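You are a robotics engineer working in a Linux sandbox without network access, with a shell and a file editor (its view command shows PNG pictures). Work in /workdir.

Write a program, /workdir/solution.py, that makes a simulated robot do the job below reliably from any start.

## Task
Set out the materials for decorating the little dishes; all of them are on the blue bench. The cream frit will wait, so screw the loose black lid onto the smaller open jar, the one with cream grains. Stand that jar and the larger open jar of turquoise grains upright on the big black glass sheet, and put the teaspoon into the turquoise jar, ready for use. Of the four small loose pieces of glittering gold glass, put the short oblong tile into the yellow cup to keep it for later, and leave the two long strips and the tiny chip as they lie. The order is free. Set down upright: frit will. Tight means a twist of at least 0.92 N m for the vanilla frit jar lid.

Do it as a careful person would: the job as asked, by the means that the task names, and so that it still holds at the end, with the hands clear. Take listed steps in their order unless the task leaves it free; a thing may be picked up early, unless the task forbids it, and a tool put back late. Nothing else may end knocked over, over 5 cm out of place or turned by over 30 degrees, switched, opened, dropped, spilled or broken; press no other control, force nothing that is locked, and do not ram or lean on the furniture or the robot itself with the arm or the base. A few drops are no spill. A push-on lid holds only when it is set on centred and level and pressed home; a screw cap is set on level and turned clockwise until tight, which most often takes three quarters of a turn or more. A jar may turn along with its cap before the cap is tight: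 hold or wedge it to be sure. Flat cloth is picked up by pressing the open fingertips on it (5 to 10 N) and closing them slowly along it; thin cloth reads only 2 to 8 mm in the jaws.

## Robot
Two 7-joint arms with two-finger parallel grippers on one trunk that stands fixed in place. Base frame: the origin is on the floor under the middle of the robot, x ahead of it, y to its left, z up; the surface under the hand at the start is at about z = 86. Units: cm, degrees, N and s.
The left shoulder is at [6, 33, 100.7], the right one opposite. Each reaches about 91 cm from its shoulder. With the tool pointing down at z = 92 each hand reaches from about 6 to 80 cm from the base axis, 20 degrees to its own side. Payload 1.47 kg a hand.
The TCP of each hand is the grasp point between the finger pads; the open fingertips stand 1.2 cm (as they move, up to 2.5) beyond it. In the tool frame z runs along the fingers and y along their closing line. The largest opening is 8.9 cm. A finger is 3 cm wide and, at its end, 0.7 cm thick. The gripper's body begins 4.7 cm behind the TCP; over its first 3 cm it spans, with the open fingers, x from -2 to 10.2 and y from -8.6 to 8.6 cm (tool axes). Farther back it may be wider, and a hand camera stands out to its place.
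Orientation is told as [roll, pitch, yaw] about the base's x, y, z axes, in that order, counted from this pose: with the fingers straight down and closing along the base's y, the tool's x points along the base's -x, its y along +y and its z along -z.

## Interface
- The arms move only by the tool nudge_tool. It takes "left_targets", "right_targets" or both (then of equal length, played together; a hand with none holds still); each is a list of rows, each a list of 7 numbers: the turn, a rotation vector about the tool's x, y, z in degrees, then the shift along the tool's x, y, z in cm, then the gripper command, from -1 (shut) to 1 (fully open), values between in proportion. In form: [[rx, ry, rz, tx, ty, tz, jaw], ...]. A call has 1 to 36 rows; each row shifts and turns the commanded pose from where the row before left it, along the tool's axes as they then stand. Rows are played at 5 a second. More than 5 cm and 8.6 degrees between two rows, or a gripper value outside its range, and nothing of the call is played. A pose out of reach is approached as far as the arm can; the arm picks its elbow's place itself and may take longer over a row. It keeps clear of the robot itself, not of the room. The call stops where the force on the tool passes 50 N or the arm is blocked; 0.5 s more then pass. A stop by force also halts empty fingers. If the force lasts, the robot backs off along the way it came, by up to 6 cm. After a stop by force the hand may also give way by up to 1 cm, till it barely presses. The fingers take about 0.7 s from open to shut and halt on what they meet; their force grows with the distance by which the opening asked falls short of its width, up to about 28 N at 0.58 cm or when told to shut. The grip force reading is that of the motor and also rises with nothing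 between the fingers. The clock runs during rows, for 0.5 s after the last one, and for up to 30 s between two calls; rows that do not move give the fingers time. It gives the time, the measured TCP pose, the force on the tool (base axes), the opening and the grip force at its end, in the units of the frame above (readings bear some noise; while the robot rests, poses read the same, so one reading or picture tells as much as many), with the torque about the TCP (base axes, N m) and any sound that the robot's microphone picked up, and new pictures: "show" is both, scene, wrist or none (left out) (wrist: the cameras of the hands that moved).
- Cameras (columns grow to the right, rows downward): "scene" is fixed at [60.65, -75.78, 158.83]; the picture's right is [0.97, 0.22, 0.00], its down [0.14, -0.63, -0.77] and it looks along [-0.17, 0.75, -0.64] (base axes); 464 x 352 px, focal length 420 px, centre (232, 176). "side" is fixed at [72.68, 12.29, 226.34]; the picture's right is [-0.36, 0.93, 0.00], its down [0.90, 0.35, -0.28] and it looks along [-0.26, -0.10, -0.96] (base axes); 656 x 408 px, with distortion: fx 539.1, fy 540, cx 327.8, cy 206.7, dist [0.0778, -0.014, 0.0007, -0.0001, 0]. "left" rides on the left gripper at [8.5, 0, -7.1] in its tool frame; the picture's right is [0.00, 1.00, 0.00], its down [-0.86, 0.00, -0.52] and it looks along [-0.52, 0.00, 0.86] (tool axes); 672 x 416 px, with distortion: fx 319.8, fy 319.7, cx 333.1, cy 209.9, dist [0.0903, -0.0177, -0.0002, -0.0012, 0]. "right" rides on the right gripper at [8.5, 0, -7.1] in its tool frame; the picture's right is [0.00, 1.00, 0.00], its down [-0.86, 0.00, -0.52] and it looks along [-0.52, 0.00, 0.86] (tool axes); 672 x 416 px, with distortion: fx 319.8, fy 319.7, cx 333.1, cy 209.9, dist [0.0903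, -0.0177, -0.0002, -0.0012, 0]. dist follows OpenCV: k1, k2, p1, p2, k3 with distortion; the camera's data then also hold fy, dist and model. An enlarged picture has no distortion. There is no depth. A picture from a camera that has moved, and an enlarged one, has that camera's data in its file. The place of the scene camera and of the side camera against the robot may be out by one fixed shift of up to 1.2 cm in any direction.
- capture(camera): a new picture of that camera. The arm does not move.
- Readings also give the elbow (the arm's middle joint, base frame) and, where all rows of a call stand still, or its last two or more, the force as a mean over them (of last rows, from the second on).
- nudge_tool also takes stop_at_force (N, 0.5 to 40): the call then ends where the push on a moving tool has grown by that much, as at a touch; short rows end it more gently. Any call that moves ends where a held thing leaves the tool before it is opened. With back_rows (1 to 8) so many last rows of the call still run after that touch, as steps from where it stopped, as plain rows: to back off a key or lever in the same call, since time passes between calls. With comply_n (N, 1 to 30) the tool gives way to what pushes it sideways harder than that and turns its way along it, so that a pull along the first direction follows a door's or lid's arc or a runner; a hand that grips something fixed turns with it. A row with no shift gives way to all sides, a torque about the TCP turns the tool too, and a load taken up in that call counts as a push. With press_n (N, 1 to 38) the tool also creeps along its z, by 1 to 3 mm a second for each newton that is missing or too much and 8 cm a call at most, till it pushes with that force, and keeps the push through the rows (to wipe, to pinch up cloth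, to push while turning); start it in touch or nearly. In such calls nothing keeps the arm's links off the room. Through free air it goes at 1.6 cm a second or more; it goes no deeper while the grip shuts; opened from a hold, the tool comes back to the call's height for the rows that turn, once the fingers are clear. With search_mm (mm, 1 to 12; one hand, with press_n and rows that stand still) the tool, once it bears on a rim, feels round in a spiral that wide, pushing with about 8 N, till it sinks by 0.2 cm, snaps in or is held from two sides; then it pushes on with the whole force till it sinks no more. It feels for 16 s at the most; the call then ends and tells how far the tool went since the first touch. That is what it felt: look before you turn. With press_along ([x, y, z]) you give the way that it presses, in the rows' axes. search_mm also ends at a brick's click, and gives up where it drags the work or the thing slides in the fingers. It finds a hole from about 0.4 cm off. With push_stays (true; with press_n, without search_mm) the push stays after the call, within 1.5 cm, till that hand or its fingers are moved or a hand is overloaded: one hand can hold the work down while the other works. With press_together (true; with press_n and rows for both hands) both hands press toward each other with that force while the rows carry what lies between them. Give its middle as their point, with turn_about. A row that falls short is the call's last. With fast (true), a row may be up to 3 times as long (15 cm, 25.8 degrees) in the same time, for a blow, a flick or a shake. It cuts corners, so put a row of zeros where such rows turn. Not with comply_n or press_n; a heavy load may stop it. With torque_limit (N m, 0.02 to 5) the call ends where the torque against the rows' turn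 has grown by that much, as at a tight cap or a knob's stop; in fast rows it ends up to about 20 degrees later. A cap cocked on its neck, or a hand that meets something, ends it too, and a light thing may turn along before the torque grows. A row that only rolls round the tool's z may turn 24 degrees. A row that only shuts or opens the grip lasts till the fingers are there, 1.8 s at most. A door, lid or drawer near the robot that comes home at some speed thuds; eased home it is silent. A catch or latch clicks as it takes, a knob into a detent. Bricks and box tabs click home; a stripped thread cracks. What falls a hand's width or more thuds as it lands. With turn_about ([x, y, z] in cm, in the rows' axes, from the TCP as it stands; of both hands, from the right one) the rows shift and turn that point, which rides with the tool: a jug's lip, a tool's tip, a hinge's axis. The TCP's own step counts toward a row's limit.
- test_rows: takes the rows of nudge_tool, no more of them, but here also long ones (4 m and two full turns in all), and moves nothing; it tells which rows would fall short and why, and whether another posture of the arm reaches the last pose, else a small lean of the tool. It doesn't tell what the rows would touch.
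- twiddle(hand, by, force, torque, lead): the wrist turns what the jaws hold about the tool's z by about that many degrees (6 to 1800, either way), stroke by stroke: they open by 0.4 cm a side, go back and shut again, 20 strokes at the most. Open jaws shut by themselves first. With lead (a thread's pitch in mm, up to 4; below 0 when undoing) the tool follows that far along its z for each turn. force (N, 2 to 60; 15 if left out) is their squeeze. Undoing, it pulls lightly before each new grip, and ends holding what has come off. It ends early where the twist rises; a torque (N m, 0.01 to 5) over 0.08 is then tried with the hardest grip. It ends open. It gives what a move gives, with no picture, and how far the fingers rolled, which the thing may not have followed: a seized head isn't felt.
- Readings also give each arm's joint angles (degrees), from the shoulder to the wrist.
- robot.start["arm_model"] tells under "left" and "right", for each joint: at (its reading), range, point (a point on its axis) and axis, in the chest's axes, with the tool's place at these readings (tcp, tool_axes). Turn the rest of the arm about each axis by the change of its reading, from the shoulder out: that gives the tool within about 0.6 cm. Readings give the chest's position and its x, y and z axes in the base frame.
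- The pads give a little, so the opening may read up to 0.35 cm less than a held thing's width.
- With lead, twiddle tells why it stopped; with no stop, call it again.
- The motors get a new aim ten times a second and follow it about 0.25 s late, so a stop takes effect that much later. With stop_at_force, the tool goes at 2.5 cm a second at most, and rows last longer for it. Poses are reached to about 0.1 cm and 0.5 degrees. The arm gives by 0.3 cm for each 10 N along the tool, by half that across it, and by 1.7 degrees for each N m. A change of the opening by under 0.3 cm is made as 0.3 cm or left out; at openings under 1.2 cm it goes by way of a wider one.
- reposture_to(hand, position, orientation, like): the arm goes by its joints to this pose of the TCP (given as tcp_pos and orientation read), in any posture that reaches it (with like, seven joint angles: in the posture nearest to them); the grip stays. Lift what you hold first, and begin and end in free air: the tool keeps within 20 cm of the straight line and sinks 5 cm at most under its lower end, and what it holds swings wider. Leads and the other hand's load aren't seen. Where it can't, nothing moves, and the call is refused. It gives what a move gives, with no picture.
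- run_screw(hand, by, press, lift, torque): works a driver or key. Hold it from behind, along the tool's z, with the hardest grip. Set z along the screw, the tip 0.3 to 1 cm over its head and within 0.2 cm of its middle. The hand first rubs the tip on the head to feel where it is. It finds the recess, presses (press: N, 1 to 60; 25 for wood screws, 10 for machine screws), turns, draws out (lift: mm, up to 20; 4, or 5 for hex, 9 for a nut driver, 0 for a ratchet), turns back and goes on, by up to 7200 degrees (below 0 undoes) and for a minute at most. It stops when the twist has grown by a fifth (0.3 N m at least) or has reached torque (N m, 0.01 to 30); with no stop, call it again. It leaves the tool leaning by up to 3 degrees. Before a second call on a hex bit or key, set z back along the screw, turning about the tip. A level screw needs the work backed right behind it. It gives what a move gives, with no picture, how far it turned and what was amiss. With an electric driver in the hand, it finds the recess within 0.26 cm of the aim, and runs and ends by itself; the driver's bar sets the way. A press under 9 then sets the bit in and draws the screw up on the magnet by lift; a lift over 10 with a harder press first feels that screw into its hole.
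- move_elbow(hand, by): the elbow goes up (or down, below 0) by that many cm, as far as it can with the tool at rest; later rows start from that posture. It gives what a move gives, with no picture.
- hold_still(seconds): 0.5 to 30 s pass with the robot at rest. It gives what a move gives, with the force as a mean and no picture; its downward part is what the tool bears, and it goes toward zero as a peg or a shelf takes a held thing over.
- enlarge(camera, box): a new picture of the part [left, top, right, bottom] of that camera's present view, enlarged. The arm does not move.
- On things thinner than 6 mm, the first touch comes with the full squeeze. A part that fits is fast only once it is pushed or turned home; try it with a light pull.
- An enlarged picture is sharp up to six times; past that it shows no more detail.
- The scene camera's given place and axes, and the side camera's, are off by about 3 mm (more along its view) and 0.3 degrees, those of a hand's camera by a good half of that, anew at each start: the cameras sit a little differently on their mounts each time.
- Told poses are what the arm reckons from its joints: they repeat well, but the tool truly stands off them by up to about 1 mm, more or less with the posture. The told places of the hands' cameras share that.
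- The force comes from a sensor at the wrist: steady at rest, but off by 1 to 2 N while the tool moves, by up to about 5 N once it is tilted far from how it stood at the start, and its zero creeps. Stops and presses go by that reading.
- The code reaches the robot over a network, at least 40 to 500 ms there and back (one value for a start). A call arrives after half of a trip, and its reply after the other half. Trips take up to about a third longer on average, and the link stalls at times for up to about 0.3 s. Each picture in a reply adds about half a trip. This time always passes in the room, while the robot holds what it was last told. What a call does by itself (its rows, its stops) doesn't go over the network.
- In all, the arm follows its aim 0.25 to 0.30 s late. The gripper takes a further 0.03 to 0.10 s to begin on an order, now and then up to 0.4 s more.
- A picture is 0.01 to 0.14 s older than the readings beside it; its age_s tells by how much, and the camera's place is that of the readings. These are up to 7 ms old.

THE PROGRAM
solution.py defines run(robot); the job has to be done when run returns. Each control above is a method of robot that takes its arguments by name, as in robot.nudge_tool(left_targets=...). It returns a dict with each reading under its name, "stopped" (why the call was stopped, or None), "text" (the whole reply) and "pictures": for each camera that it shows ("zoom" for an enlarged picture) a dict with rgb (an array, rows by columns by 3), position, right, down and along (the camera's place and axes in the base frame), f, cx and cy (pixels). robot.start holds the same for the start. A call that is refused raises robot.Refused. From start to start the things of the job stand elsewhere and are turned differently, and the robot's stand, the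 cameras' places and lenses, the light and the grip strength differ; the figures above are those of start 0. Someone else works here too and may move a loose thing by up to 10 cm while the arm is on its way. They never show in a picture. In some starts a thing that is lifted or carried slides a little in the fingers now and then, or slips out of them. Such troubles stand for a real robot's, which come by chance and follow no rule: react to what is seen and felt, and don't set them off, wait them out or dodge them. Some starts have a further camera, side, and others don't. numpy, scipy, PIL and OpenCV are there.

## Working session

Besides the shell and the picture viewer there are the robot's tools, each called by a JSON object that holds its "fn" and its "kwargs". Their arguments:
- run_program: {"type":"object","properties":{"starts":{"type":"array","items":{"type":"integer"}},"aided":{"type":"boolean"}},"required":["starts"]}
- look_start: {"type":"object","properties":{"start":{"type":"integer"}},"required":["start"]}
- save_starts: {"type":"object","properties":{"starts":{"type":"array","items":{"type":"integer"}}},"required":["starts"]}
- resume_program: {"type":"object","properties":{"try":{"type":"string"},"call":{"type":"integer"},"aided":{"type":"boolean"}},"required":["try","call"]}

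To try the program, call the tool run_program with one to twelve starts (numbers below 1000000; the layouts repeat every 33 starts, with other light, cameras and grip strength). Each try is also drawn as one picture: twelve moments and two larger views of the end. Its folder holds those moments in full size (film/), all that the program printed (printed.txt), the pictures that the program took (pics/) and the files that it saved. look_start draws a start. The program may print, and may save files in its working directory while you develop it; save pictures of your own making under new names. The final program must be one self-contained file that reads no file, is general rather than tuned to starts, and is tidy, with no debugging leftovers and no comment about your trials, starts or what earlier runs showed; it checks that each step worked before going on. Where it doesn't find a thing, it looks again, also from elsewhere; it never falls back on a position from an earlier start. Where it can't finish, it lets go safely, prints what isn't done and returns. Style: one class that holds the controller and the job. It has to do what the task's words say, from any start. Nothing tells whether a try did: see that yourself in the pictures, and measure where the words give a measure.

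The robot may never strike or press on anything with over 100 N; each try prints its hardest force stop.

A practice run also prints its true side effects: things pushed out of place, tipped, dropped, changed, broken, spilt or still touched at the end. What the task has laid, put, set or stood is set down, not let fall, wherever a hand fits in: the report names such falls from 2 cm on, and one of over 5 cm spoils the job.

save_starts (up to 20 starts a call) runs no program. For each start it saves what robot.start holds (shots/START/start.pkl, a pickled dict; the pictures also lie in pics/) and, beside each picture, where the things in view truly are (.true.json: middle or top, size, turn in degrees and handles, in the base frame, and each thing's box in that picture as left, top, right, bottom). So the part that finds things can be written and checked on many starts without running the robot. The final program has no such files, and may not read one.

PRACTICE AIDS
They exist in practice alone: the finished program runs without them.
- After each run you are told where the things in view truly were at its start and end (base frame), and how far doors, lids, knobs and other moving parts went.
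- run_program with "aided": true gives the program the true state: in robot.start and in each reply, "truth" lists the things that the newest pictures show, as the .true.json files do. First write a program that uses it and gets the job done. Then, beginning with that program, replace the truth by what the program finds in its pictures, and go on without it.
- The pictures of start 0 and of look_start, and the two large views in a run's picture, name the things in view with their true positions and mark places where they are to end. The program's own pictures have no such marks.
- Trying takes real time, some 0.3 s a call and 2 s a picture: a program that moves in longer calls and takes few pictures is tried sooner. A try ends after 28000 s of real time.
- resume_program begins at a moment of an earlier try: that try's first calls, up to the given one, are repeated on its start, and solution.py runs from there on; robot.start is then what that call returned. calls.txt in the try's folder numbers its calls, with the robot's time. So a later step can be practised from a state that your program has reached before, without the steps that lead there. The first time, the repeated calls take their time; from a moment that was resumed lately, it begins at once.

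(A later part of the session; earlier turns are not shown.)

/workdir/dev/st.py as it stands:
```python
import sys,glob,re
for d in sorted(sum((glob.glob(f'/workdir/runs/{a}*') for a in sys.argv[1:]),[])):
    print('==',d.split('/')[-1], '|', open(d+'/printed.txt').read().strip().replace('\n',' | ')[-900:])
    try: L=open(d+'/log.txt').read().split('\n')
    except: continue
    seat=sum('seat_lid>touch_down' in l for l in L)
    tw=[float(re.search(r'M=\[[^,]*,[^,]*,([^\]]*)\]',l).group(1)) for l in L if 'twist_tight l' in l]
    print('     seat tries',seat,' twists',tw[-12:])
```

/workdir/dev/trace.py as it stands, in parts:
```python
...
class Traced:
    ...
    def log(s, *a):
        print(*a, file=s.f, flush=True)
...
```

{"fn": "run_program", "kwargs": {"starts": [0,3,4,5,6,7,8,9,12,16,27,31], "aided": true}}

```text
start 0: the program ran to its end; ended at 344 s after 138 calls; force stops 0; side effects: none; picture: runs/015_start0/film.png
truly, at the start (base frame, cm): dichroic glass tile middle [66.3, 18.7, 86.4], turned -123.0 degrees; frit cup middle [28.3, 21.7, 88.8], turned 156.0 degrees; vanilla frit jar middle [30.4, 9.9, 90.5], turned 104.0 degrees; big black glass sheet middle [66.4, 4.3, 86.1], turned -90.0 degrees; turquoise frit jar middle [39.3, -4.9, 91.5], turned 11.0 degrees; teaspoon middle [31.6, -30.6, 86.7], turned 93.0 degrees; vanilla frit jar lid middle [41.0, 19.0, 86.8], turned -90.0 degrees
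truly, at the end (base frame, cm): dichroic glass tile middle [28.7, 22.1, 86.5], turned -126.0 degrees; frit cup middle [28.9, 22.4, 88.8], turned 155.0 degrees; vanilla frit jar middle [59.6, 10.2, 90.8], turned 15.0 degrees; big black glass sheet middle [66.4, 4.3, 86.1], turned -90.0 degrees; turquoise frit jar middle [58.8, -9.8, 91.8], turned 12.0 degrees; teaspoon middle [59.8, -11.5, 95.1], turned 121.0 degrees; vanilla frit jar lid middle [59.6, 10.2, 94.9], turned -79.0 degrees; wide dichroic glass strip middle [63.5, 17.9, 86.4], turned 129.0 degrees; small dichroic glass chip middle [66.3, 16.7, 86.4], turned 166.0 degrees; thin dichroic glass strip middle [67.5, 16.5, 86.4], turned 45.0 degrees; big white glass sheet middle [77.6, -7.9, 86.4], turned -90.0 degrees; long clear glass sheet middle [85.9, 25.7, 86.4], turned 53.0 degrees; narrow glue brush middle [92.5, 5.1, 86.4], turned -92.0 degrees; black glass square middle [58.5, -52.5, 86.1], turned -89.0 degrees; clear glass square middle [58.5, -40.5, 86.1], turned -93.0 degrees; fused white glass blank middle [57.2, -65.5, 86.3], turned -92.0 degrees
The job is done.

start 3: the program ran to its end; ended at 412 s after 150 calls; force stops 0; side effects: none; picture: runs/015_start3/film.png
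truly, at the start (base frame, cm): dichroic glass tile middle [66.3, 8.7, 86.4], turned -123.0 degrees; frit cup middle [33.0, 20.6, 88.8], turned 33.0 degrees; vanilla frit jar middle [46.2, -2.8, 90.5], turned 27.0 degrees; big black glass sheet middle [66.4, -5.7, 86.1], turned -90.0 degrees; turquoise frit jar middle [44.7, -24.6, 91.5], turned 92.0 degrees; teaspoon middle [33.5, -47.7, 86.7], turned 73.0 degrees; vanilla frit jar lid middle [41.0, 9.0, 86.8], turned -90.0 degrees
truly, at the end (base frame, cm): dichroic glass tile middle [63.1, 10.3, 86.6], turned -119.0 degrees; frit cup middle [33.0, 20.6, 88.8], turned 33.0 degrees; vanilla frit jar middle [46.2, -2.8, 90.5], turned 27.0 degrees; big black glass sheet middle [66.4, -5.7, 86.1], turned -90.0 degrees; turquoise frit jar middle [58.7, -19.5, 91.8], turned 86.0 degrees; teaspoon middle [59.6, -21.6, 95.7], turned 109.0 degrees; clear glass square middle [58.5, -50.5, 86.1], turned -93.0 degrees; white glass square middle [58.5, -38.5, 86.1], turned -88.0 degrees; black glass square middle [58.5, -62.5, 86.1], turned -89.0 degrees; clear glass strip middle [65.0, 54.5, 86.9], turned -87.0 degrees; gridded cutting board middle [67.0, 54.5, 86.4], turned -90.0 degrees
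Setback in keep_tile: the tile slipped out of the fingers
Setback in keep_tile: the place of the cup could not be confirmed
Setback in keep_tile: the left hand fell short of its aim
Setback in put_spoon: the spoon lies beside the jar
Setback in put_spoon: the spoon is nowhere to be seen
aborted

start 4: the program ran to its end; ended at 417 s after 173 calls; force stops 0; side effects: none; picture: runs/015_start4/film.png
truly, at the start (base frame, cm): dichroic glass tile middle [66.3, 8.7, 86.4], turned -123.0 degrees; frit cup middle [39.7, 39.8, 88.8], turned -20.0 degrees; vanilla frit jar middle [41.1, -13.9, 90.5], turned -24.0 degrees; big black glass sheet middle [66.4, -5.7, 86.1], turned -90.0 degrees; turquoise frit jar middle [46.2, -34.0, 91.5], turned 44.0 degrees; teaspoon middle [45.6, -47.3, 86.7], turned -17.0 degrees; vanilla frit jar lid middle [41.0, 9.0, 86.8], turned -90.0 degrees; wide dichroic glass strip middle [63.5, 7.9, 86.4], turned 129.0 degrees; small dichroic glass chip middle [66.3, 6.7, 86.4], turned 166.0 degrees; thin dichroic glass strip middle [67.5, 6.5, 86.4], turned 45.0 degrees
truly, at the end (base frame, cm): dichroic glass tile middle [38.7, 39.0, 86.5], turned -126.0 degrees; frit cup middle [39.2, 39.7, 88.8], turned -19.0 degrees; vanilla frit jar middle [59.1, 0.3, 90.8], turned -136.0 degrees; big black glass sheet middle [66.4, -5.7, 86.1], turned -90.0 degrees; turquoise frit jar middle [58.9, -19.6, 91.8], turned 44.0 degrees; teaspoon middle [58.5, -17.9, 94.9], turned -71.0 degrees; vanilla frit jar lid middle [59.1, 0.3, 94.9], turned -106.0 degrees; wide dichroic glass strip middle [63.5, 7.9, 86.4], turned 129.0 degrees; small dichroic glass chip middle [66.3, 6.7, 86.4], turned 166.0 degrees; thin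 dichroic glass strip middle [67.5, 6.5, 86.4], turned 45.0 degrees; big white glass sheet middle [77.6, -17.9, 86.4], turned -90.0 degrees; long clear glass sheet middle [85.9, 15.7, 86.4], turned 53.0 degrees; clear glass square middle [58.5, -50.5, 86.1], turned -93.0 degrees; narrow glue brush middle [92.5, -4.9, 86.4], turned -92.0 degrees; white glass square middle [58.5, -38.5, 86.1], turned -88.0 degrees; black glass square middle [58.5, -62.5, 86.1], turned -89.0 degrees
Setback in tighten_lid: the left hand fell short of its aim
While freeing the right hand: it found no way there; nothing moved
The job is done.

start 5: the program ran to its end; ended at 371 s after 149 calls; force stops 0; side effects: none; picture: runs/015_start5/film.png
truly, at the start (base frame, cm): dichroic glass tile middle [66.3, 18.7, 86.4], turned -123.0 degrees; frit cup middle [44.8, 47.2, 88.8], turned -68.0 degrees; vanilla frit jar middle [46.5, 5.9, 90.5], turned -136.0 degrees; big black glass sheet middle [66.4, 4.3, 86.1], turned -90.0 degrees; turquoise frit jar middle [31.4, -17.0, 91.5], turned 111.0 degrees; teaspoon middle [39.4, -42.9, 86.7], turned 152.0 degrees; vanilla frit jar lid middle [41.0, 19.0, 86.8], turned -90.0 degrees; white glass square middle [58.5, -28.5, 86.1], turned -88.0 degrees; wide dichroic glass strip middle [63.5, 17.9, 86.4], turned 129.0 degrees
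truly, at the end (base frame, cm): dichroic glass tile middle [45.0, 47.3, 86.5], turned -131.0 degrees; frit cup middle [44.8, 47.2, 88.8], turned -68.0 degrees; vanilla frit jar middle [45.8, 5.3, 90.5], turned 46.0 degrees; big black glass sheet middle [66.4, 4.3, 86.1], turned -90.0 degrees; turquoise frit jar middle [58.4, -9.7, 91.8], turned 111.0 degrees; teaspoon middle [60.0, -10.8, 95.3], turned 154.0 degrees; black glass square middle [58.5, -52.5, 86.1], turned -89.0 degrees; clear glass square middle [58.5, -40.5, 86.1], turned -93.0 degrees; fused white glass blank middle [57.2, -65.5, 86.3], turned -92.0 degrees
truly, parts that move: kiln power switch turns from -13 (shut) to 13 (open) degrees: -13 at the start, -13 to -13 on the way, -13 at the end; kiln programme dial turns from -50 (shut) to 50 (open) degrees: -50 at the start, -50 to -50 on the way, -50 at the end; kitchen scale tare button slides from 0 (shut) to 2 (open) mm: -0 at the start, -0 to -0 on the way, -0 at the end
Setback in keep_tile: the tile slipped out of the fingers
Setback in put_spoon: the fingers missed the spoon
Setback in tighten_lid: the closed is nowhere to be seen
Setback in tighten_lid: the closed is nowhere to be seen
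Setback in tighten_lid: the closed is nowhere to be seen
aborted

start 6: the program ran to its end; ended at 447 s after 156 calls; force stops 0; side effects: none; picture: runs/015_start6/film.png
truly, at the start (base frame, cm): dichroic glass tile middle [66.3, 13.7, 86.4], turned -123.0 degrees; frit cup middle [28.2, 39.5, 88.8], turned -18.0 degrees; vanilla frit jar middle [36.3, -19.7, 90.5], turned 104.0 degrees; big black glass sheet middle [66.4, -0.7, 86.1], turned -90.0 degrees; turquoise frit jar middle [42.1, -36.1, 91.5], turned -176.0 degrees; teaspoon middle [32.7, -43.6, 86.7], turned 180.0 degrees; clear glass strip middle [65.0, 59.5, 86.9], turned -87.0 degrees; gridded cutting board middle [67.0, 59.5, 86.4], turned -90.0 degrees
truly, at the end (base frame, cm): dichroic glass tile middle [28.1, 39.0, 86.5], turned -121.0 degrees; frit cup middle [28.3, 39.5, 88.8], turned -16.0 degrees; vanilla frit jar middle [59.9, 5.1, 90.8], turned 15.0 degrees; big black glass sheet middle [66.4, -0.7, 86.1], turned -90.0 degrees; turquoise frit jar middle [58.9, -14.6, 91.8], turned -176.0 degrees; teaspoon middle [59.8, -12.5, 95.3], turned -125.0 degrees; vanilla frit jar lid middle [59.9, 5.1, 94.9], turned -76.0 degrees; wide dichroic glass strip middle [63.5, 12.9, 86.4], turned 129.0 degrees; small dichroic glass chip middle [66.3, 11.6, 86.4], turned 166.0 degrees; thin dichroic glass strip middle [67.5, 11.5, 86.4], turned 44.0 degrees; big white glass sheet middle [77.6, -12.9, 86.4], turned -90.0 degrees; long clear glass sheet middle [85.9, 20.7, 86.4], turned 53.0 degrees; narrow glue brush middle [92.5, 0.1, 86.4], turned -92.0 degrees; clear glass square middle [58.5, -45.5, 86.1], turned -93.0 degrees; black glass square middle [58.5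, -57.5, 86.1], turned -89.0 degrees; wide wash brush middle [96.5, 12.1, 86.4], turned -88.0 degrees
The job is done.

start 7: the program ran to its end; ended at 421 s after 166 calls; force stops 0; side effects: none; picture: runs/015_start7/film.png
truly, at the start (base frame, cm): dichroic glass tile middle [66.3, 18.7, 86.4], turned -123.0 degrees; frit cup middle [59.7, 28.9, 88.8], turned -63.0 degrees; vanilla frit jar middle [29.3, 20.6, 90.5], turned -132.0 degrees; big black glass sheet middle [66.4, 4.3, 86.1], turned -90.0 degrees; turquoise frit jar middle [44.2, -20.6, 91.5], turned 66.0 degrees; teaspoon middle [29.5, -9.1, 86.7], turned 129.0 degrees; vanilla frit jar lid middle [41.0, 19.0, 86.8], turned -90.0 degrees; white glass square middle [58.5, -28.5, 86.1], turned -88.0 degrees
truly, at the end (base frame, cm): dichroic glass tile middle [59.8, 28.6, 86.5], turned -124.0 degrees; frit cup middle [59.8, 29.0, 88.8], turned -64.0 degrees; vanilla frit jar middle [29.3, 20.4, 90.5], turned 121.0 degrees; big black glass sheet middle [66.4, 4.3, 86.1], turned -90.0 degrees; turquoise frit jar middle [58.8, -9.9, 91.8], turned 65.0 degrees; teaspoon middle [60.0, -11.3, 94.6], turned 139.0 degrees; vanilla frit jar lid middle [29.3, 20.4, 94.7], turned 1.0 degrees; black glass square middle [58.5, -52.5, 86.1], turned -89.0 degrees; clear glass square middle [58.5, -40.5, 86.1], turned -93.0 degrees; fused white glass blank middle [57.2, -65.5, 86.3], turned -92.0 degrees; clear glass strip middle [65.0, 64.5, 86.9], turned -87.0 degrees
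Setback in keep_tile: the place of the cup could not be confirmed
Setback in keep_tile: the place of the cup could not be confirmed
Setback in keep_tile: the place of the cup could not be confirmed
Setback in tighten_lid: it found no way there; nothing moved
Setback in tighten_lid: it found no way there; nothing moved
aborted

start 8: the program ran to its end; ended at 624 s after 238 calls; force stops 0; side effects: none; picture: runs/015_start8/film.png
truly, at the start (base frame, cm): dichroic glass tile middle [66.3, 13.7, 86.4], turned -123.0 degrees; frit cup middle [55.8, 34.3, 88.8], turned -17.0 degrees; vanilla frit jar middle [28.6, -3.9, 90.5], turned -71.0 degrees; big black glass sheet middle [66.4, -0.7, 86.1], turned -90.0 degrees; turquoise frit jar middle [38.2, -19.1, 91.5], turned -96.0 degrees; teaspoon middle [36.2, -45.2, 86.7], turned 87.0 degrees; vanilla frit jar lid middle [41.0, 14.0, 86.8], turned -90.0 degrees; wide dichroic glass strip middle [63.5, 12.9, 86.4], turned 129.0 degrees; small dichroic glass chip middle [66.3, 11.7, 86.4], turned 166.0 degrees; thin dichroic glass strip middle [67.5, 11.5, 86.4], turned 45.0 degrees; white glass square middle [58.5, -33.5, 86.1], turned -88.0 degrees
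truly, at the end (base frame, cm): dichroic glass tile middle [55.6, 34.0, 86.5], turned -116.0 degrees; frit cup middle [55.7, 34.3, 88.8], turned -17.0 degrees; vanilla frit jar middle [59.6, 4.7, 90.8], turned -171.0 degrees; big black glass sheet middle [66.4, -0.7, 86.1], turned -90.0 degrees; turquoise frit jar middle [59.0, -14.8, 91.8], turned -95.0 degrees; teaspoon middle [59.7, -16.6, 95.0], turned 111.0 degrees; clear glass strip middle [65.0, 59.5, 86.9], turned -87.0 degrees; gridded cutting board middle [67.0, 59.5, 86.4], turned -90.0 degrees; wide dichroic glass strip middle [63.5, 12.9, 86.4], turned 129.0 degrees; thin dichroic glass strip middle [67.5, 11.5, 86.4], turned 45.0 degrees; glass scoring wheel middle [86.4, 52.0, 86.8], turned -82.0 degrees; vanilla frit jar lid middle [59.6, 4.7, 94.9], turned -86.0 degrees; long clear glass sheet middle [85.9, 20.7, 86.4], turned 53.0 degrees; marker pen middle [91.5, 48.0, 86.9], turned -78.0 degrees; clear glass square middle [58.5, -45.5, 86.1], turned -93.0 degrees; black glass square middle [58.5, -57.5, 86.1], turned -89.0 degrees
Setback in keep_tile: the tile is not seen in the cup
Setback in keep_tile: the place of the tile could not be confirmed
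Setback in keep_tile: the place of the tile could not be confirmed
Setback in keep_tile: the place of the tile could not be confirmed
aborted

start 9: the program ran to its end; ended at 587 s after 260 calls; force stops 0; side effects: none; picture: runs/015_start9/film.png
truly, at the start (base frame, cm): dichroic glass tile middle [66.3, 13.7, 86.4], turned -123.0 degrees; frit cup middle [52.2, 26.1, 88.8], turned -70.0 degrees; vanilla frit jar middle [30.7, 1.2, 90.5], turned 74.0 degrees; big black glass sheet middle [66.4, -0.7, 86.1], turned -90.0 degrees; turquoise frit jar middle [41.9, -17.1, 91.5], turned 37.0 degrees; teaspoon middle [43.6, -51.1, 86.7], turned -76.0 degrees; vanilla frit jar lid middle [41.0, 14.0, 86.8], turned -90.0 degrees; white glass square middle [58.5, -33.5, 86.1], turned -88.0 degrees
truly, at the end (base frame, cm): dichroic glass tile middle [51.7, 25.5, 86.5], turned -117.0 degrees; frit cup middle [52.1, 26.1, 88.8], turned -70.0 degrees; vanilla frit jar middle [59.3, 5.4, 90.8], turned -23.0 degrees; big black glass sheet middle [66.4, -0.7, 86.1], turned -90.0 degrees; turquoise frit jar middle [58.9, -13.7, 91.8], turned 38.0 degrees; teaspoon middle [58.1, -11.9, 95.2], turned -71.0 degrees; vanilla frit jar lid middle [59.3, 5.4, 94.9], turned -94.0 degrees; small dichroic glass chip middle [66.3, 11.7, 86.4], turned 166.0 degrees; thin dichroic glass strip middle [67.5, 11.5, 86.4], turned 45.0 degrees; wide dichroic glass strip middle [63.5, 12.9, 86.4], turned 129.0 degrees; long clear glass sheet middle [85.9, 20.7, 86.4], turned 53.0 degrees; big white glass sheet middle [77.6, -12.9, 86.4], turned -90.0 degrees; narrow glue brush middle [92.5, 0.1, 86.4], turned -92.0 degrees; wide wash brush middle [96.5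, 12.1, 86.4], turned -88.0 degrees; clear glass square middle [58.5, -45.5, 86.1], turned -93.0 degrees; black glass square middle [58.5, -57.5, 86.1], turned -89.0 degrees
truly, parts that move: kiln power switch turns from -13 (shut) to 13 (open) degrees: -13 at the start, -13 to -13 on the way, -13 at the end; kiln programme dial turns from -50 (shut) to 50 (open) degrees: -50 at the start, -50 to -50 on the way, -50 at the end
Setback in keep_tile: the place of the cup could not be confirmed
Setback in keep_tile: the place of the cup could not be confirmed
Setback in keep_tile: the place of the cup could not be confirmed
Setback in tighten_lid: the left hand fell short of its aim
Setback in keep_tile: the place of the tile could not be confirmed
aborted

start 12: the program ran to its end; ended at 422 s after 179 calls; force stops 0; side effects: none; picture: runs/015_start12/film.png
truly, at the start (base frame, cm): dichroic glass tile middle [66.3, 8.7, 86.4], turned -123.0 degrees; frit cup middle [45.2, 24.8, 88.8], turned 70.0 degrees; vanilla frit jar middle [47.7, -0.4, 90.5], turned 96.0 degrees; big black glass sheet middle [66.4, -5.7, 86.1], turned -90.0 degrees; turquoise frit jar middle [39.2, -13.6, 91.5], turned 45.0 degrees; teaspoon middle [40.6, -48.6, 86.7], turned -142.0 degrees; vanilla frit jar lid middle [41.0, 9.0, 86.8], turned -90.0 degrees
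truly, at the end (base frame, cm): dichroic glass tile middle [45.3, 25.2, 86.5], turned -109.0 degrees; frit cup middle [45.1, 24.9, 88.8], turned 70.0 degrees; vanilla frit jar middle [61.5, -2.3, 90.8], turned -2.0 degrees; big black glass sheet middle [66.4, -5.7, 86.1], turned -90.0 degrees; turquoise frit jar middle [58.8, -20.0, 91.8], turned 45.0 degrees; teaspoon middle [53.4, -31.0, 86.7], turned -138.0 degrees; white glass square middle [58.5, -38.5, 86.1], turned -88.0 degrees; clear glass square middle [58.5, -50.5, 86.1], turned -93.0 degrees; vanilla frit jar lid middle [61.5, -2.3, 94.9], turned -90.0 degrees; big white glass sheet middle [77.6, -17.9, 86.4], turned -90.0 degrees; black glass square middle [58.5, -62.5, 86.1], turned -89.0 degrees; frit cup middle [76.5, -58.5, 88.8], turned -90.0 degrees; clear glass strip middle [65.0, 54.5, 86.9], turned -87.0 degrees; gridded cutting board middle [67.0, 54.5, 86.4], turned -90.0 degrees
truly, parts that move: kiln power switch turns from -13 (shut) to 13 (open) degrees: -13 at the start, -13 to -13 on the way, -13 at the end
Setback in keep_tile: the tile slipped out of the fingers
Setback in put_spoon: the spoon slipped out of the fingers
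Setback in put_spoon: there is no room for the right hand at the spoon
Setback in put_spoon: there is no room for the right hand at the spoon
Setback in put_spoon: there is no room for the right hand at the spoon
aborted

start 16: the program ran to its end; ended at 603 s after 255 calls; force stops 0; side effects: none; picture: runs/015_start16/film.png
truly, at the start (base frame, cm): dichroic glass tile middle [71.3, 13.7, 86.4], turned -123.0 degrees; frit cup middle [49.6, 23.8, 88.8], turned 33.0 degrees; vanilla frit jar middle [40.6, -5.8, 90.5], turned 83.0 degrees; big black glass sheet middle [71.4, -0.7, 86.1], turned -90.0 degrees; turquoise frit jar middle [52.2, -16.9, 91.5], turned 81.0 degrees; teaspoon middle [36.4, -33.2, 86.7], turned 171.0 degrees; vanilla frit jar lid middle [46.0, 14.0, 86.8], turned -90.0 degrees
truly, at the end (base frame, cm): dichroic glass tile middle [49.3, 24.0, 86.5], turned -120.0 degrees; frit cup middle [49.5, 24.0, 88.8], turned 34.0 degrees; vanilla frit jar middle [64.3, 5.3, 90.8], turned -17.0 degrees; big black glass sheet middle [71.4, -0.7, 86.1], turned -90.0 degrees; turquoise frit jar middle [64.3, -9.5, 91.8], turned 81.0 degrees; teaspoon middle [66.1, -10.5, 95.1], turned 154.0 degrees; vanilla frit jar lid middle [64.3, 5.3, 94.9], turned -91.0 degrees; small dichroic glass chip middle [71.3, 11.7, 86.4], turned 166.0 degrees; wide dichroic glass strip middle [68.5, 12.9, 86.4], turned 129.0 degrees; thin dichroic glass strip middle [72.5, 11.5, 86.4], turned 45.0 degrees; long clear glass sheet middle [90.9, 20.7, 86.4], turned 53.0 degrees; big white glass sheet middle [82.6, -12.9, 86.4], turned -90.0 degrees; narrow glue brush middle [97.5, 0.1, 86.4], turned -92.0 degrees; wide wash brush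 middle [101.5, 12.1, 86.4], turned -88.0 degrees; kiln wash jar lid middle [110.0, 18.0, 94.4], turned -90.0 degrees; kiln wash jar middle [110.0, 18.0, 90.4], turned -90.0 degrees
Setback in keep_tile: the place of the cup could not be confirmed
Setback in keep_tile: the place of the cup could not be confirmed
Setback in keep_tile: the place of the cup could not be confirmed
Setback in put_spoon: the spoon slipped out of the fingers
Setback in keep_tile: the place of the tile could not be confirmed
While freeing the left hand: the left hand fell short of its aim
aborted

start 27: the program ran to its end; ended at 380 s after 155 calls; force stops 0; side effects: none; picture: runs/015_start27/film.png
truly, at the start (base frame, cm): dichroic glass tile middle [66.3, 13.7, 86.4], turned -123.0 degrees; frit cup middle [30.4, 16.3, 88.8], turned 150.0 degrees; vanilla frit jar middle [34.8, 3.9, 90.5], turned -101.0 degrees; big black glass sheet middle [66.4, -0.7, 86.1], turned -90.0 degrees; turquoise frit jar middle [42.1, -15.5, 91.5], turned -130.0 degrees; teaspoon middle [38.3, -35.1, 86.7], turned 115.0 degrees; vanilla frit jar lid middle [41.0, 14.0, 86.8], turned -90.0 degrees; wide dichroic glass strip middle [63.5, 12.9, 86.4], turned 129.0 degrees
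truly, at the end (base frame, cm): dichroic glass tile middle [30.4, 16.8, 86.5], turned -123.0 degrees; frit cup middle [30.4, 16.7, 88.8], turned 150.0 degrees; vanilla frit jar middle [59.5, 5.0, 90.8], turned -144.0 degrees; big black glass sheet middle [66.4, -0.7, 86.1], turned -90.0 degrees; turquoise frit jar middle [58.8, -14.2, 91.8], turned -130.0 degrees; teaspoon middle [59.2, -16.0, 95.0], turned 109.0 degrees; vanilla frit jar lid middle [59.5, 5.0, 94.9], turned 42.0 degrees; wide dichroic glass strip middle [63.5, 12.9, 86.4], turned 129.0 degrees; small dichroic glass chip middle [66.3, 11.6, 86.4], turned 166.0 degrees; thin dichroic glass strip middle [67.6, 11.5, 86.4], turned 44.0 degrees; big white glass sheet middle [77.6, -12.9, 86.4], turned -90.0 degrees; long clear glass sheet middle [85.9, 20.7, 86.4], turned 53.0 degrees; narrow glue brush middle [92.5, 0.1, 86.4], turned -92.0 degrees; clear glass square middle [58.5, -45.5, 86.1], turned -93.0 degrees; black glass square middle [58.5, -57.5, 86.1], turned -89.0 degrees; white glass square middle [58.5, -33.5, 86.1], turned -88.0 degrees
The job is done.

start 31: the program ran to its end; ended at 377 s after 160 calls; force stops 0; side effects: none; picture: runs/015_start31/film.png
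truly, at the start (base frame, cm): dichroic glass tile middle [71.3, 8.7, 86.4], turned -123.0 degrees; frit cup middle [37.1, 36.4, 88.8], turned 82.0 degrees; vanilla frit jar middle [34.9, -18.1, 90.5], turned -59.0 degrees; big black glass sheet middle [71.4, -5.7, 86.1], turned -90.0 degrees; turquoise frit jar middle [51.3, -22.1, 91.5], turned 46.0 degrees; teaspoon middle [39.4, -38.9, 86.7], turned -9.0 degrees; vanilla frit jar lid middle [46.0, 9.0, 86.8], turned -90.0 degrees
truly, at the end (base frame, cm): dichroic glass tile middle [36.8, 36.3, 86.5], turned -121.0 degrees; frit cup middle [37.0, 36.5, 88.8], turned 83.0 degrees; vanilla frit jar middle [64.8, -0.3, 90.8], turned -78.0 degrees; big black glass sheet middle [71.4, -5.7, 86.1], turned -90.0 degrees; turquoise frit jar middle [64.3, -16.3, 91.8], turned 51.0 degrees; teaspoon middle [64.3, -14.2, 95.5], turned -89.0 degrees; vanilla frit jar lid middle [64.9, -0.3, 94.9], turned 109.0 degrees; wide dichroic glass strip middle [68.5, 7.9, 86.4], turned 129.0 degrees; small dichroic glass chip middle [71.3, 6.7, 86.4], turned 166.0 degrees; thin dichroic glass strip middle [72.5, 6.5, 86.4], turned 45.0 degrees; big white glass sheet middle [82.6, -17.9, 86.4], turned -90.0 degrees; long clear glass sheet middle [90.9, 15.7, 86.4], turned 53.0 degrees; clear glass square middle [63.5, -50.5, 86.1], turned -93.0 degrees; narrow glue brush middle [97.5, -4.9, 86.4], turned -92.0 degrees; white glass square middle [63.5, -38.5, 86.1], turned -88.0 degrees; black glass square middle [63.5, -62.5, 86.1], turned -89.0 degrees
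The job is done.
```

```bash
cd /workdir; python3 dev/st.py 015 | grep -E "^==|seat" | cut -c1-150
```

```text
== 015_start0 | The job is done.
     seat tries 1  twists [0.07, 0.07, 0.05, 0.16, 0.0, 0.97, 1.04, 0.75, 0.76, 1.07, 1.19]
== 015_start12 | Setback in keep_tile: the tile slipped out of the fingers | Setback in put_spoon: the spoon slipped out of the fingers | Setback in p
     seat tries 3  twists [0.04, 0.05, 0.02, 0.04, -0.01, 0.03, 0.82, 1.12, 1.25]
== 015_start16 | Setback in keep_tile: the place of the cup could not be confirmed | Setback in keep_tile: the place of the cup could not be confirmed
     seat tries 2  twists [0.03, 0.03, 0.04, 0.03, -0.01, 0.03, 0.46, 1.08, 1.22]
== 015_start27 | The job is done.
     seat tries 1  twists [0.06, 0.04, 0.07, 0.0, 0.06, 0.07, 0.06, 0.69, 0.01, 0.99, 1.08, 1.21]
== 015_start3 | Setback in keep_tile: the tile slipped out of the fingers | Setback in keep_tile: the place of the cup could not be confirmed | Setbac
     seat tries 0  twists []
== 015_start31 | The job is done.
     seat tries 1  twists [0.06, 0.04, 0.03, 0.0, 0.06, 0.05, 0.06, 0.0, 0.06, 0.53, 1.13, 1.17]
== 015_start4 | Setback in tighten_lid: the left hand fell short of its aim | While freeing the right hand: it found no way there; nothing moved | The
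     seat tries 1  twists [0.06, 0.05, -0.01, -0.01, 0.06, 0.48, 0.85, -0.01, 0.99, 1.13, 1.28, 1.71]
== 015_start5 | Setback in keep_tile: the tile slipped out of the fingers | Setback in put_spoon: the fingers missed the spoon | Setback in tighten_li
     seat tries 1  twists []
== 015_start6 | The job is done.
     seat tries 1  twists [0.07, 0.07, 0.06, 0.0, 0.06, 0.5, 1.17]
== 015_start7 | Setback in keep_tile: the place of the cup could not be confirmed | Setback in keep_tile: the place of the cup could not be confirmed 
     seat tries 1  twists []
== 015_start8 | Setback in keep_tile: the tile is not seen in the cup | Setback in keep_tile: the place of the tile could not be confirmed | Setback i
     seat tries 2  twists [0.07, 0.05, 0.05, 0.07, 0.01, 0.07, 0.06, 0.62, 0.65, 0.01, 1.05, 1.19]
== 015_start9 | Setback in keep_tile: the place of the cup could not be confirmed | Setback in keep_tile: the place of the cup could not be confirmed 
     seat tries 1  twists [0.05, 0.08, 0.04, 0.06, 0.01, 0.05, 0.44, 1.11, 1.26, 1.27]
```

View /workdir/runs/015_start0/film.png

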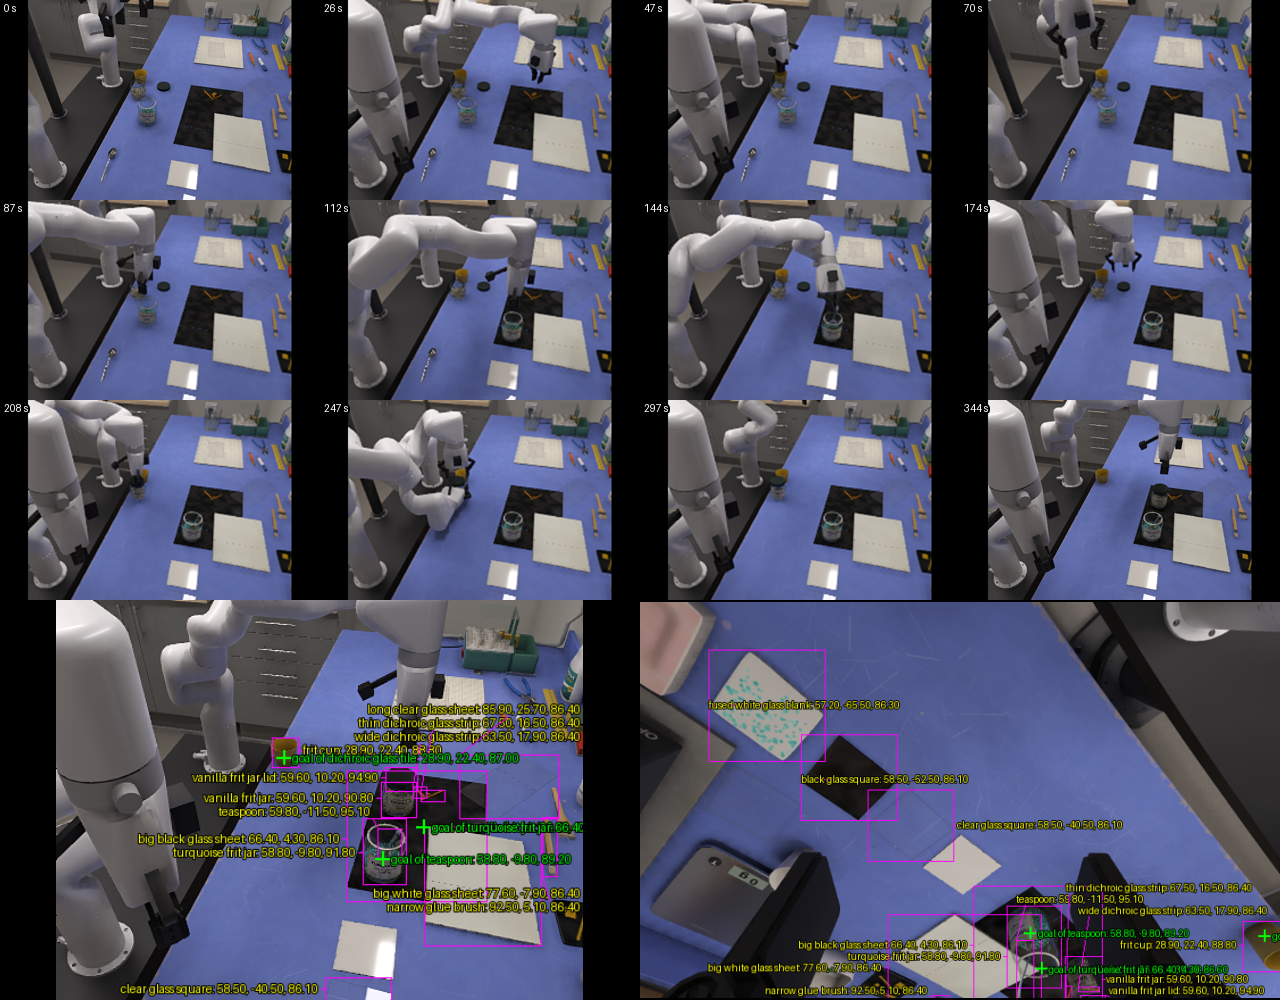

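```bash
cd /workdir && cat > dev/lg.sh <<'E'
#!/bin/bash
# lg.sh run from to [findname]
awk -v a=$2 -v b=$3 -v f="${4:-NONE}" '/^[0-9]+ /{n=$1} n>=a && n<=b { if ($1=="find") { if ($2 ~ f) print } else print }' /workdir/runs/$1/log.txt | sed -e 's/stopped in row \([0-9]*\) ([a-z]* hand): /r\1 /' -e 's/the force on the tool changed.*/touch/' -e "s/capture {'camera': '[a-z]*'}/CAP/" -e 's/locate>sight/L>s/' | cut -c1-${W:-215}
E
chmod +x dev/lg.sh; dev/lg.sh 015_start3 1 60 'cup|tile' | head -120
```

```text
1 12.1 park>to_viewpoint>fly r n36 p=[37.1,-46.22,120.7] o=[0.1,-0.2,89.9] F=[0.5,0.3,-0.3] M=[-0.05,0.08,0.0] w=8.88 g=0.1 q7=71 
2 14.4 park>to_viewpoint>fly r n7 p=[38.0,-49.97,119.81] o=[0.2,0.0,45.0] F=[0.2,-0.2,0.3] M=[0.02,0.03,0.0] w=8.88 g=0.0 q7=110 
3 15.8 keep_tile>set_jaws l n2 p=[31.28,7.1,128.47] o=[0.1,0.0,0.0] F=[0.2,0.7,0.0] M=[-0.11,0.02,0.01] w=2.38 g=0.1 q7=-135 
4 17.3 surveys>to_viewpoint>fly l n3 p=[34.95,12.04,127.01] o=[0.1,0.1,0.0] F=[0.2,0.1,0.4] M=[-0.01,0.02,0.0] w=2.38 g=0.0 q7=-144 
5 locate>search>surveys CAP tile[66.3,8.7,86.4]/-123/0 cup[33.0,20.6,88.8]/33/0 van[46.2,-2.8,90.5]/27/0 tur[44.7,-24.6,91.5]/92/0 spn[33.5,-47.7,86.7]/73/0 lid[41.0,9.0,86.8]/-90/0
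        find cup None
        find tile {'place': [65.93, 8.79], 'heading': 49.5, 'score': 0.87}
6 23.5 surveys>to_viewpoint>fly l n13 p=[45.0,18.0,121.94] o=[0.2,-0.2,90.0] F=[0.1,0.5,0.1] M=[-0.07,0.01,-0.02] w=2.38 g=0.1 q7=-69 
7 locate>search>surveys CAP tile[66.3,8.7,86.4]/-123/0 cup[33.0,20.6,88.8]/33/0 van[46.2,-2.8,90.5]/27/0 tur[44.7,-24.6,91.5]/92/0 spn[33.5,-47.7,86.7]/73/0 lid[41.0,9.0,86.8]/-90/0
        find cup {'place': [33.17, 20.4], 'score': 0.97, 'grown': 0.04}
        find tile None
8 28.9 L>s>fly l n9 p=[33.12,26.9,101.94] o=[0.1,-0.2,89.9] F=[0.3,0.4,0.1] M=[-0.06,0.04,0.0] w=2.38 g=0.1 q7=-73 
9 tile_is_kept>L>s CAP tile[66.3,8.7,86.4]/-123/0 cup[33.0,20.6,88.8]/33/0 van[46.2,-2.8,90.5]/27/0 tur[44.7,-24.6,91.5]/92/0 spn[33.5,-47.7,86.7]/73/0 lid[41.0,9.0,86.8]/-90/0
        find cup {'place': [32.97, 20.55], 'score': 0.46, 'grown': 0.02}
        find cup {'place': [32.97, 20.55], 'score': 0.46, 'grown': 0.02}
10 33.0 surveys>to_viewpoint>fly l n13 p=[34.95,11.96,126.85] o=[-0.1,-0.2,-0.1] F=[0.1,0.3,-0.4] M=[-0.06,0.0,0.0] w=2.38 g=0.0 q7=-143 
11 locate>search>surveys CAP tile[66.3,8.7,86.4]/-123/0 cup[33.0,20.6,88.8]/33/0 van[46.2,-2.8,90.5]/27/0 tur[44.7,-24.6,91.5]/92/0 spn[33.5,-47.7,86.7]/73/0 lid[41.0,9.0,86.8]/-90/0
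        find cup None
        find tile {'place': [65.91, 8.7], 'heading': 54.12, 'score': 0.9}
12 39.2 surveys>to_viewpoint>fly l n13 p=[44.96,17.98,121.93] o=[0.2,0.1,90.1] F=[0.1,0.4,0.3] M=[-0.07,0.02,0.0] w=2.38 g=0.0 q7=-68 
13 locate>search>surveys CAP tile[66.3,8.7,86.4]/-123/0 cup[33.0,20.6,88.8]/33/0 van[46.2,-2.8,90.5]/27/0 tur[44.7,-24.6,91.5]/92/0 spn[33.5,-47.7,86.7]/73/0 lid[41.0,9.0,86.8]/-90/0
        find cup {'place': [33.17, 20.43], 'score': 0.92, 'grown': 0.06}
        find tile {'place': [66.07, 9.7], 'heading': 2.12, 'score': 0.64}
14 44.7 L>s>fly l n9 p=[33.1,26.94,101.92] o=[0.1,0.1,90.0] F=[0.0,0.3,0.1] M=[-0.03,-0.01,0.0] w=2.38 g=0.1 q7=-68 
15 tile_is_kept>L>s CAP tile[66.3,8.7,86.4]/-123/0 cup[33.0,20.6,88.8]/33/0 van[46.2,-2.8,90.5]/27/0 tur[44.7,-24.6,91.5]/92/0 spn[33.5,-47.7,86.7]/73/0 lid[41.0,9.0,86.8]/-90/0
        find cup {'place': [32.97, 20.58], 'score': 0.47, 'grown': 0.02}
        find cup {'place': [32.97, 20.58], 'score': 0.46, 'grown': 0.02}
16 49.1 surveys>to_viewpoint>fly l n14 p=[34.9,11.96,126.81] o=[0.1,-0.2,0.0] F=[0.0,0.3,0.1] M=[-0.04,0.0,0.01] w=2.38 g=0.1 q7=-141 
17 locate>search>surveys CAP tile[66.3,8.7,86.4]/-123/0 cup[33.0,20.6,88.8]/33/0 van[46.2,-2.8,90.5]/27/0 tur[44.7,-24.6,91.5]/92/0 spn[33.5,-47.7,86.7]/73/0 lid[41.0,9.0,86.8]/-90/0
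        find cup None
        find tile {'place': [65.91, 8.75], 'heading': 51.69, 'score': 0.89}
18 55.2 surveys>to_viewpoint>fly l n13 p=[44.91,17.97,121.79] o=[-0.2,-0.2,90.0] F=[0.3,0.2,-0.1] M=[-0.03,0.03,0.0] w=2.38 g=0.0 q7=-67 
19 locate>search>surveys CAP tile[66.3,8.7,86.4]/-123/0 cup[33.0,20.6,88.8]/33/0 van[46.2,-2.8,90.5]/27/0 tur[44.7,-24.6,91.5]/92/0 spn[33.5,-47.7,86.7]/73/0 lid[41.0,9.0,86.8]/-90/0
        find cup {'place': [33.19, 20.45], 'score': 0.94, 'grown': 0.05}
        find tile None
20 60.5 L>s>fly l n9 p=[33.06,26.97,101.79] o=[-0.2,-0.2,89.9] F=[0.3,0.2,0.3] M=[-0.03,0.05,0.01] w=2.38 g=0.0 q7=-63 
21 tile_is_kept>L>s CAP tile[66.3,8.7,86.4]/-123/0 cup[33.0,20.6,88.8]/33/0 van[46.2,-2.8,90.5]/27/0 tur[44.7,-24.6,91.5]/92/0 spn[33.5,-47.7,86.7]/73/0 lid[41.0,9.0,86.8]/-90/0
        find cup {'place': [32.97, 20.57], 'score': 0.45, 'grown': 0.02}
        find cup {'place': [32.97, 20.57], 'score': 0.45, 'grown': 0.02}
22 65.1 surveys>to_viewpoint>fly l n14 p=[34.9,11.97,126.78] o=[0.0,0.0,0.1] F=[0.4,0.5,0.2] M=[-0.05,0.06,0.0] w=2.38 g=0.1 q7=-138 
23 locate>search>surveys CAP tile[66.3,8.7,86.4]/-123/0 cup[33.0,20.6,88.8]/33/0 van[46.2,-2.8,90.5]/27/0 tur[44.7,-24.6,91.5]/92/0 spn[33.5,-47.7,86.7]/73/0 lid[41.0,9.0,86.8]/-90/0
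        find cup None
        find tile {'place': [65.94, 8.76], 'heading': 51.89, 'score': 0.89}
24 71.2 surveys>to_viewpoint>fly l n13 p=[44.9,18.03,121.74] o=[0.2,-0.1,90.1] F=[0.1,0.6,-0.2] M=[-0.08,0.01,0.0] w=2.38 g=0.2 q7=-67 
25 locate>search>surveys CAP tile[66.3,8.7,86.4]/-123/0 cup[33.0,20.6,88.8]/33/0 van[46.2,-2.8,90.5]/27/0 tur[44.7,-24.6,91.5]/92/0 spn[33.5,-47.7,86.7]/73/0 lid[41.0,9.0,86.8]/-90/0
        find cup {'place': [33.17, 20.4], 'score': 0.9, 'grown': 0.05}
        find tile None
26 76.5 L>s>fly l n9 p=[33.06,26.8,101.75] o=[0.1,-0.1,90.0] F=[0.2,0.7,-0.1] M=[-0.1,0.02,0.0] w=2.38 g=0.0 q7=-57 
27 tile_is_kept>L>s CAP tile[66.3,8.7,86.4]/-123/0 cup[33.0,20.6,88.8]/33/0 van[46.2,-2.8,90.5]/27/0 tur[44.7,-24.6,91.5]/92/0 spn[33.5,-47.7,86.7]/73/0 lid[41.0,9.0,86.8]/-90/0
        find cup {'place': [32.96, 20.59], 'score': 0.52, 'grown': 0.02}
        find cup {'place': [32.97, 20.58], 'score': 0.51, 'grown': 0.02}
28 81.2 L>s>fly l n15 p=[65.84,8.71,96.73] o=[0.1,0.2,51.9] F=[0.2,0.3,-0.2] M=[-0.03,0.03,0.0] w=2.38 g=0.0 q7=-117 
29 keep_tile>L>s CAP tile[66.3,8.7,86.4]/-123/0 cup[33.0,20.6,88.8]/33/0 van[46.2,-2.8,90.5]/27/0 tur[44.7,-24.6,91.5]/92/0 spn[33.5,-47.7,86.7]/73/0 lid[41.0,9.0,86.8]/-90/0
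        find tile {'place': [66.12, 8.56], 'heading': 56.68, 'score': 0.88}
30 88.3 L>s>fly l n26 p=[66.01,8.47,96.71] o=[0.0,0.1,-123.2] F=[-0.2,0.6,-0.6] M=[-0.09,-0.03,0.0] w=2.38 g=0.1 q7=59 
31 keep_tile>L>s CAP tile[66.3,8.7,86.4]/-123/0 cup[33.0,20.6,88.8]/33/0 van[46.2,-2.8,90.5]/27/0 tur[44.7,-24.6,91.5]/92/0 spn[33.5,-47.7,86.7]/73/0 lid[41.0,9.0,86.8]/-90/0
        find tile {'place': [66.22, 8.98], 'heading': 56.77, 'score': 0.88}
32 91.9 keep_tile l n9 p=[66.56,9.58,89.61] o=[0.0,0.1,-123.3] F=[-0.4,0.2,-0.1] M=[-0.03,-0.07,0.0] w=2.38 g=0.0 q7=55 
33 93.4 keep_tile l n3 p=[66.58,9.6,89.64] o=[0.0,0.1,-123.3] F=[-0.3,0.3,-0.3] M=[-0.04,-0.06,0.0] w=2.38 g=0.0 q7=55 
34 96.2 keep_tile>touch_down l n16 p=[66.63,9.58,88.73] o=[0.0,0.1,-123.3] F=[-0.4,0.9,0.3] M=[-0.09,-0.04,-0.01] w=2.38 g=0.2 q7=55 STOP r10 touch
35 97.9 keep_tile>grasp>set_jaws l n2 p=[66.63,9.57,88.74] o=[0.0,0.1,-123.3] F=[-0.3,0.7,0.0] M=[-0.08,-0.05,-0.01] w=1.82 g=10.5 q7=55 
36 99.0 keep_tile>grasp l n1 p=[66.63,9.57,88.74] o=[0.0,0.1,-123.3] F=[-0.2,0.6,0.0] M=[-0.09,-0.02,0.0] w=1.82 g=11.1 q7=55 
37 100.8 keep_tile l n4 p=[66.62,9.58,90.27] o=[0.0,0.1,-123.3] F=[-0.1,0.6,-0.4] M=[-0.08,0.0,0.0] w=1.82 g=11.2 q7=56 
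38 103.0 keep_tile>skim l n24 p=[59.98,11.7,90.22] o=[0.1,0.0,-123.4] F=[-0.4,0.7,-0.6] M=[-0.08,-0.06,0.0] w=1.55 g=0.1 q7=51 STOP r8 the held thing left the tool; the commanded pose is now the 
FREE HANDS
39 105.8 freed>free_hands>withdraw l n9 p=[59.91,11.69,106.94] o=[0.1,0.0,-123.3] F=[-0.2,0.3,-0.1] M=[-0.03,-0.03,0.0] w=1.55 g=0.0 q7=58 
40 107.1 park>to_viewpoint>fly r n2 p=[38.02,-49.96,120.0] o=[0.2,0.0,45.0] F=[0.3,-0.1,-0.3] M=[0.01,0.04,0.01] w=8.88 g=0.0 q7=110 
41 108.6 keep_tile>set_jaws l n2 p=[59.91,11.68,106.93] o=[0.1,0.0,-123.3] F=[0.1,0.3,-0.1] M=[-0.03,0.01,0.01] w=2.38 g=0.2 q7=58 
42 111.6 L>s>fly l n10 p=[29.35,15.16,101.92] o=[0.2,0.1,-123.3] F=[0.2,0.2,0.0] M=[-0.01,0.02,0.0] w=2.38 g=0.2 q7=54 
43 tile_is_kept>L>s CAP tile[63.1,10.3,86.6]/-119/7 cup[33.0,20.6,88.8]/33/0 van[46.2,-2.8,90.5]/27/0 tur[44.7,-24.6,91.5]/92/0 spn[33.5,-47.7,86.7]/73/0 lid[41.0,9.0,86.8]/-90/0
        find cup {'place': [32.83, 20.5], 'score': 0.45, 'grown': 0.02}
        find cup {'place': [32.83, 20.5], 'score': 0.45, 'grown': 0.02}
44 119.8 surveys>to_viewpoint>fly l n33 p=[34.96,12.0,126.86] o=[0.0,0.2,0.0] F=[-0.2,0.4,-0.3] M=[-0.06,-0.03,0.0] w=2.38 g=0.0 q7=-157 
45 locate>search>surveys CAP tile[63.1,10.3,86.6]/-119/7 cup[33.0,20.6,88.8]/33/0 van[46.2,-2.8,90.5]/27/0 tur[44.7,-24.6,91.5]/92/0 spn[33.5,-47.7,86.7]/73/0 lid[41.0,9.0,86.8]/-90/0
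        find cup None
        find tile {'place': [62.52, 10.24], 'heading': 25.84, 'score': 0.77}
46 125.9 surveys>to_viewpoint>fly l n13 p=[44.96,17.98,121.82] o=[0.2,-0.2,89.9] F=[0.2,0.5,-0.2] M=[-0.06,0.02,0.0] w=2.38 g=0.1 q7=-78 
47 locate>search>surveys CAP tile[63.1,10.3,86.6]/-119/7 cup[33.0,20.6,88.8]/33/0 van[46.2,-2.8,90.5]/27/0 tur[44.7,-24.6,91.5]/92/0 spn[33.5,-47.7,86.7]/73/0 lid[41.0,9.0,86.8]/-90/0
        find cup {'place': [33.14, 20.65], 'score': 0.84, 'grown': 0.05}
        find tile {'place': [62.95, 10.5], 'heading': 62.62, 'score': 0.91}
48 131.4 L>s>fly l n9 p=[33.08,27.13,101.88] o=[0.1,0.2,90.2] F=[0.1,0.3,0.0] M=[-0.04,0.0,0.01] w=2.38 g=0.1 q7=-105 
49 tile_is_kept>L>s CAP tile[63.1,10.3,86.6]/-119/7 cup[33.0,20.6,88.8]/33/0 van[46.2,-2.8,90.5]/27/0 tur[44.7,-24.6,91.5]/92/0 spn[33.5,-47.7,86.7]/73/0 lid[41.0,9.0,86.8]/-90/0
        find cup {'place': [32.88, 20.75], 'score': 0.39, 'grown': 0.02}
        find cup {'place': [32.88, 20.75], 'score': 0.39, 'grown': 0.02}
50 135.6 surveys>to_viewpoint>fly l n13 p=[34.94,11.95,126.8] o=[-0.1,-0.2,0.2] F=[-0.1,0.5,-0.1] M=[-0.06,-0.01,0.0] w=2.38 g=0.0 q7=-157 
51 locate>search>surveys CAP tile[63.1,10.3,86.6]/-119/7 cup[33.0,20.6,88.8]/33/0 van[46.2,-2.8,90.5]/27/0 tur[44.7,-24.6,91.5]/92/0 spn[33.5,-47.7,86.7]/73/0 lid[41.0,9.0,86.8]/-90/0
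        find cup None
        find tile {'place': [62.54, 10.29], 'heading': 26.63, 'score': 0.77}
52 142.0 surveys>to_viewpoint>fly l n13 p=[44.97,18.0,121.75] o=[0.1,-0.1,90.0] F=[-0.6,0.6,-0.2] M=[-0.08,-0.09,0.0] w=2.38 g=0.1 q7=-76 
53 locate>search>surveys CAP tile[63.1,10.3,86.6]/-119/7 cup[33.0,20.6,88.8]/33/0 van[46.2,-2.8,90.5]/27/0 tur[44.7,-24.6,91.5]/92/0 spn[33.5,-47.7,86.7]/73/0 lid[41.0,9.0,86.8]/-90/0
        find cup {'place': [33.06, 20.65], 'score': 0.91, 'grown': 0.07}
        find tile {'place': [62.91, 10.47], 'heading': 62.12, 'score': 0.91}
54 147.7 L>s>fly l n9 p=[32.97,27.07,101.75] o=[0.1,-0.1,90.0] F=[-0.2,0.8,0.0] M=[-0.1,-0.03,0.01] w=2.38 g=0.0 q7=-104 
55 tile_is_kept>L>s CAP tile[63.1,10.3,86.6]/-119/7 cup[33.0,20.6,88.8]/33/0 van[46.2,-2.8,90.5]/27/0 tur[44.7,-24.6,91.5]/92/0 spn[33.5,-47.7,86.7]/73/0 lid[41.0,9.0,86.8]/-90/0
        find cup {'place': [32.86, 20.8], 'score': 0.39, 'grown': 0.02}
        find cup {'place': [32.86, 20.8], 'score': 0.38, 'grown': 0.02}
56 152.1 surveys>to_viewpoint>fly l n14 p=[34.98,11.92,126.71] o=[0.0,0.1,0.2] F=[-0.4,0.4,0.0] M=[-0.05,-0.07,0.0] w=2.38 g=0.0 q7=-156 
57 locate>search>surveys CAP tile[63.1,10.3,86.6]/-119/7 cup[33.0,20.6,88.8]/33/0 van[46.2,-2.8,90.5]/27/0 tur[44.7,-24.6,91.5]/92/0 spn[33.5,-47.7,86.7]/73/0 lid[41.0,9.0,86.8]/-90/0
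        find cup None
        find tile {'place': [62.58, 10.24], 'heading': 26.94, 'score': 0.77}
58 158.6 surveys>to_viewpoint>fly l n14 p=[45.03,18.01,121.79] o=[-0.1,-0.2,90.1] F=[-0.2,0.5,-0.4] M=[-0.06,-0.04,0.0] w=2.38 g=0.0 q7=-77 
59 locate>search>surveys CAP tile[63.1,10.3,86.6]/-119/7 cup[33.0,20.6,88.8]/33/0 van[46.2,-2.8,90.5]/27/0 tur[44.7,-24.6,91.5]/92/0 spn[33.5,-47.7,86.7]/73/0 lid[41.0,9.0,86.8]/-90/0
        find cup {'place': [33.08, 20.65], 'score': 0.93, 'grown': 0.05}
        find tile {'place': [62.92, 10.49], 'heading': 62.89, 'score': 0.91}
60 164.2 L>s>fly l n9 p=[33.02,27.04,101.72] o=[-0.1,-0.1,90.1] F=[-0.4,0.3,-0.1] M=[-0.03,-0.06,-0.01] w=2.38 g=0.0 q7=-105 
```

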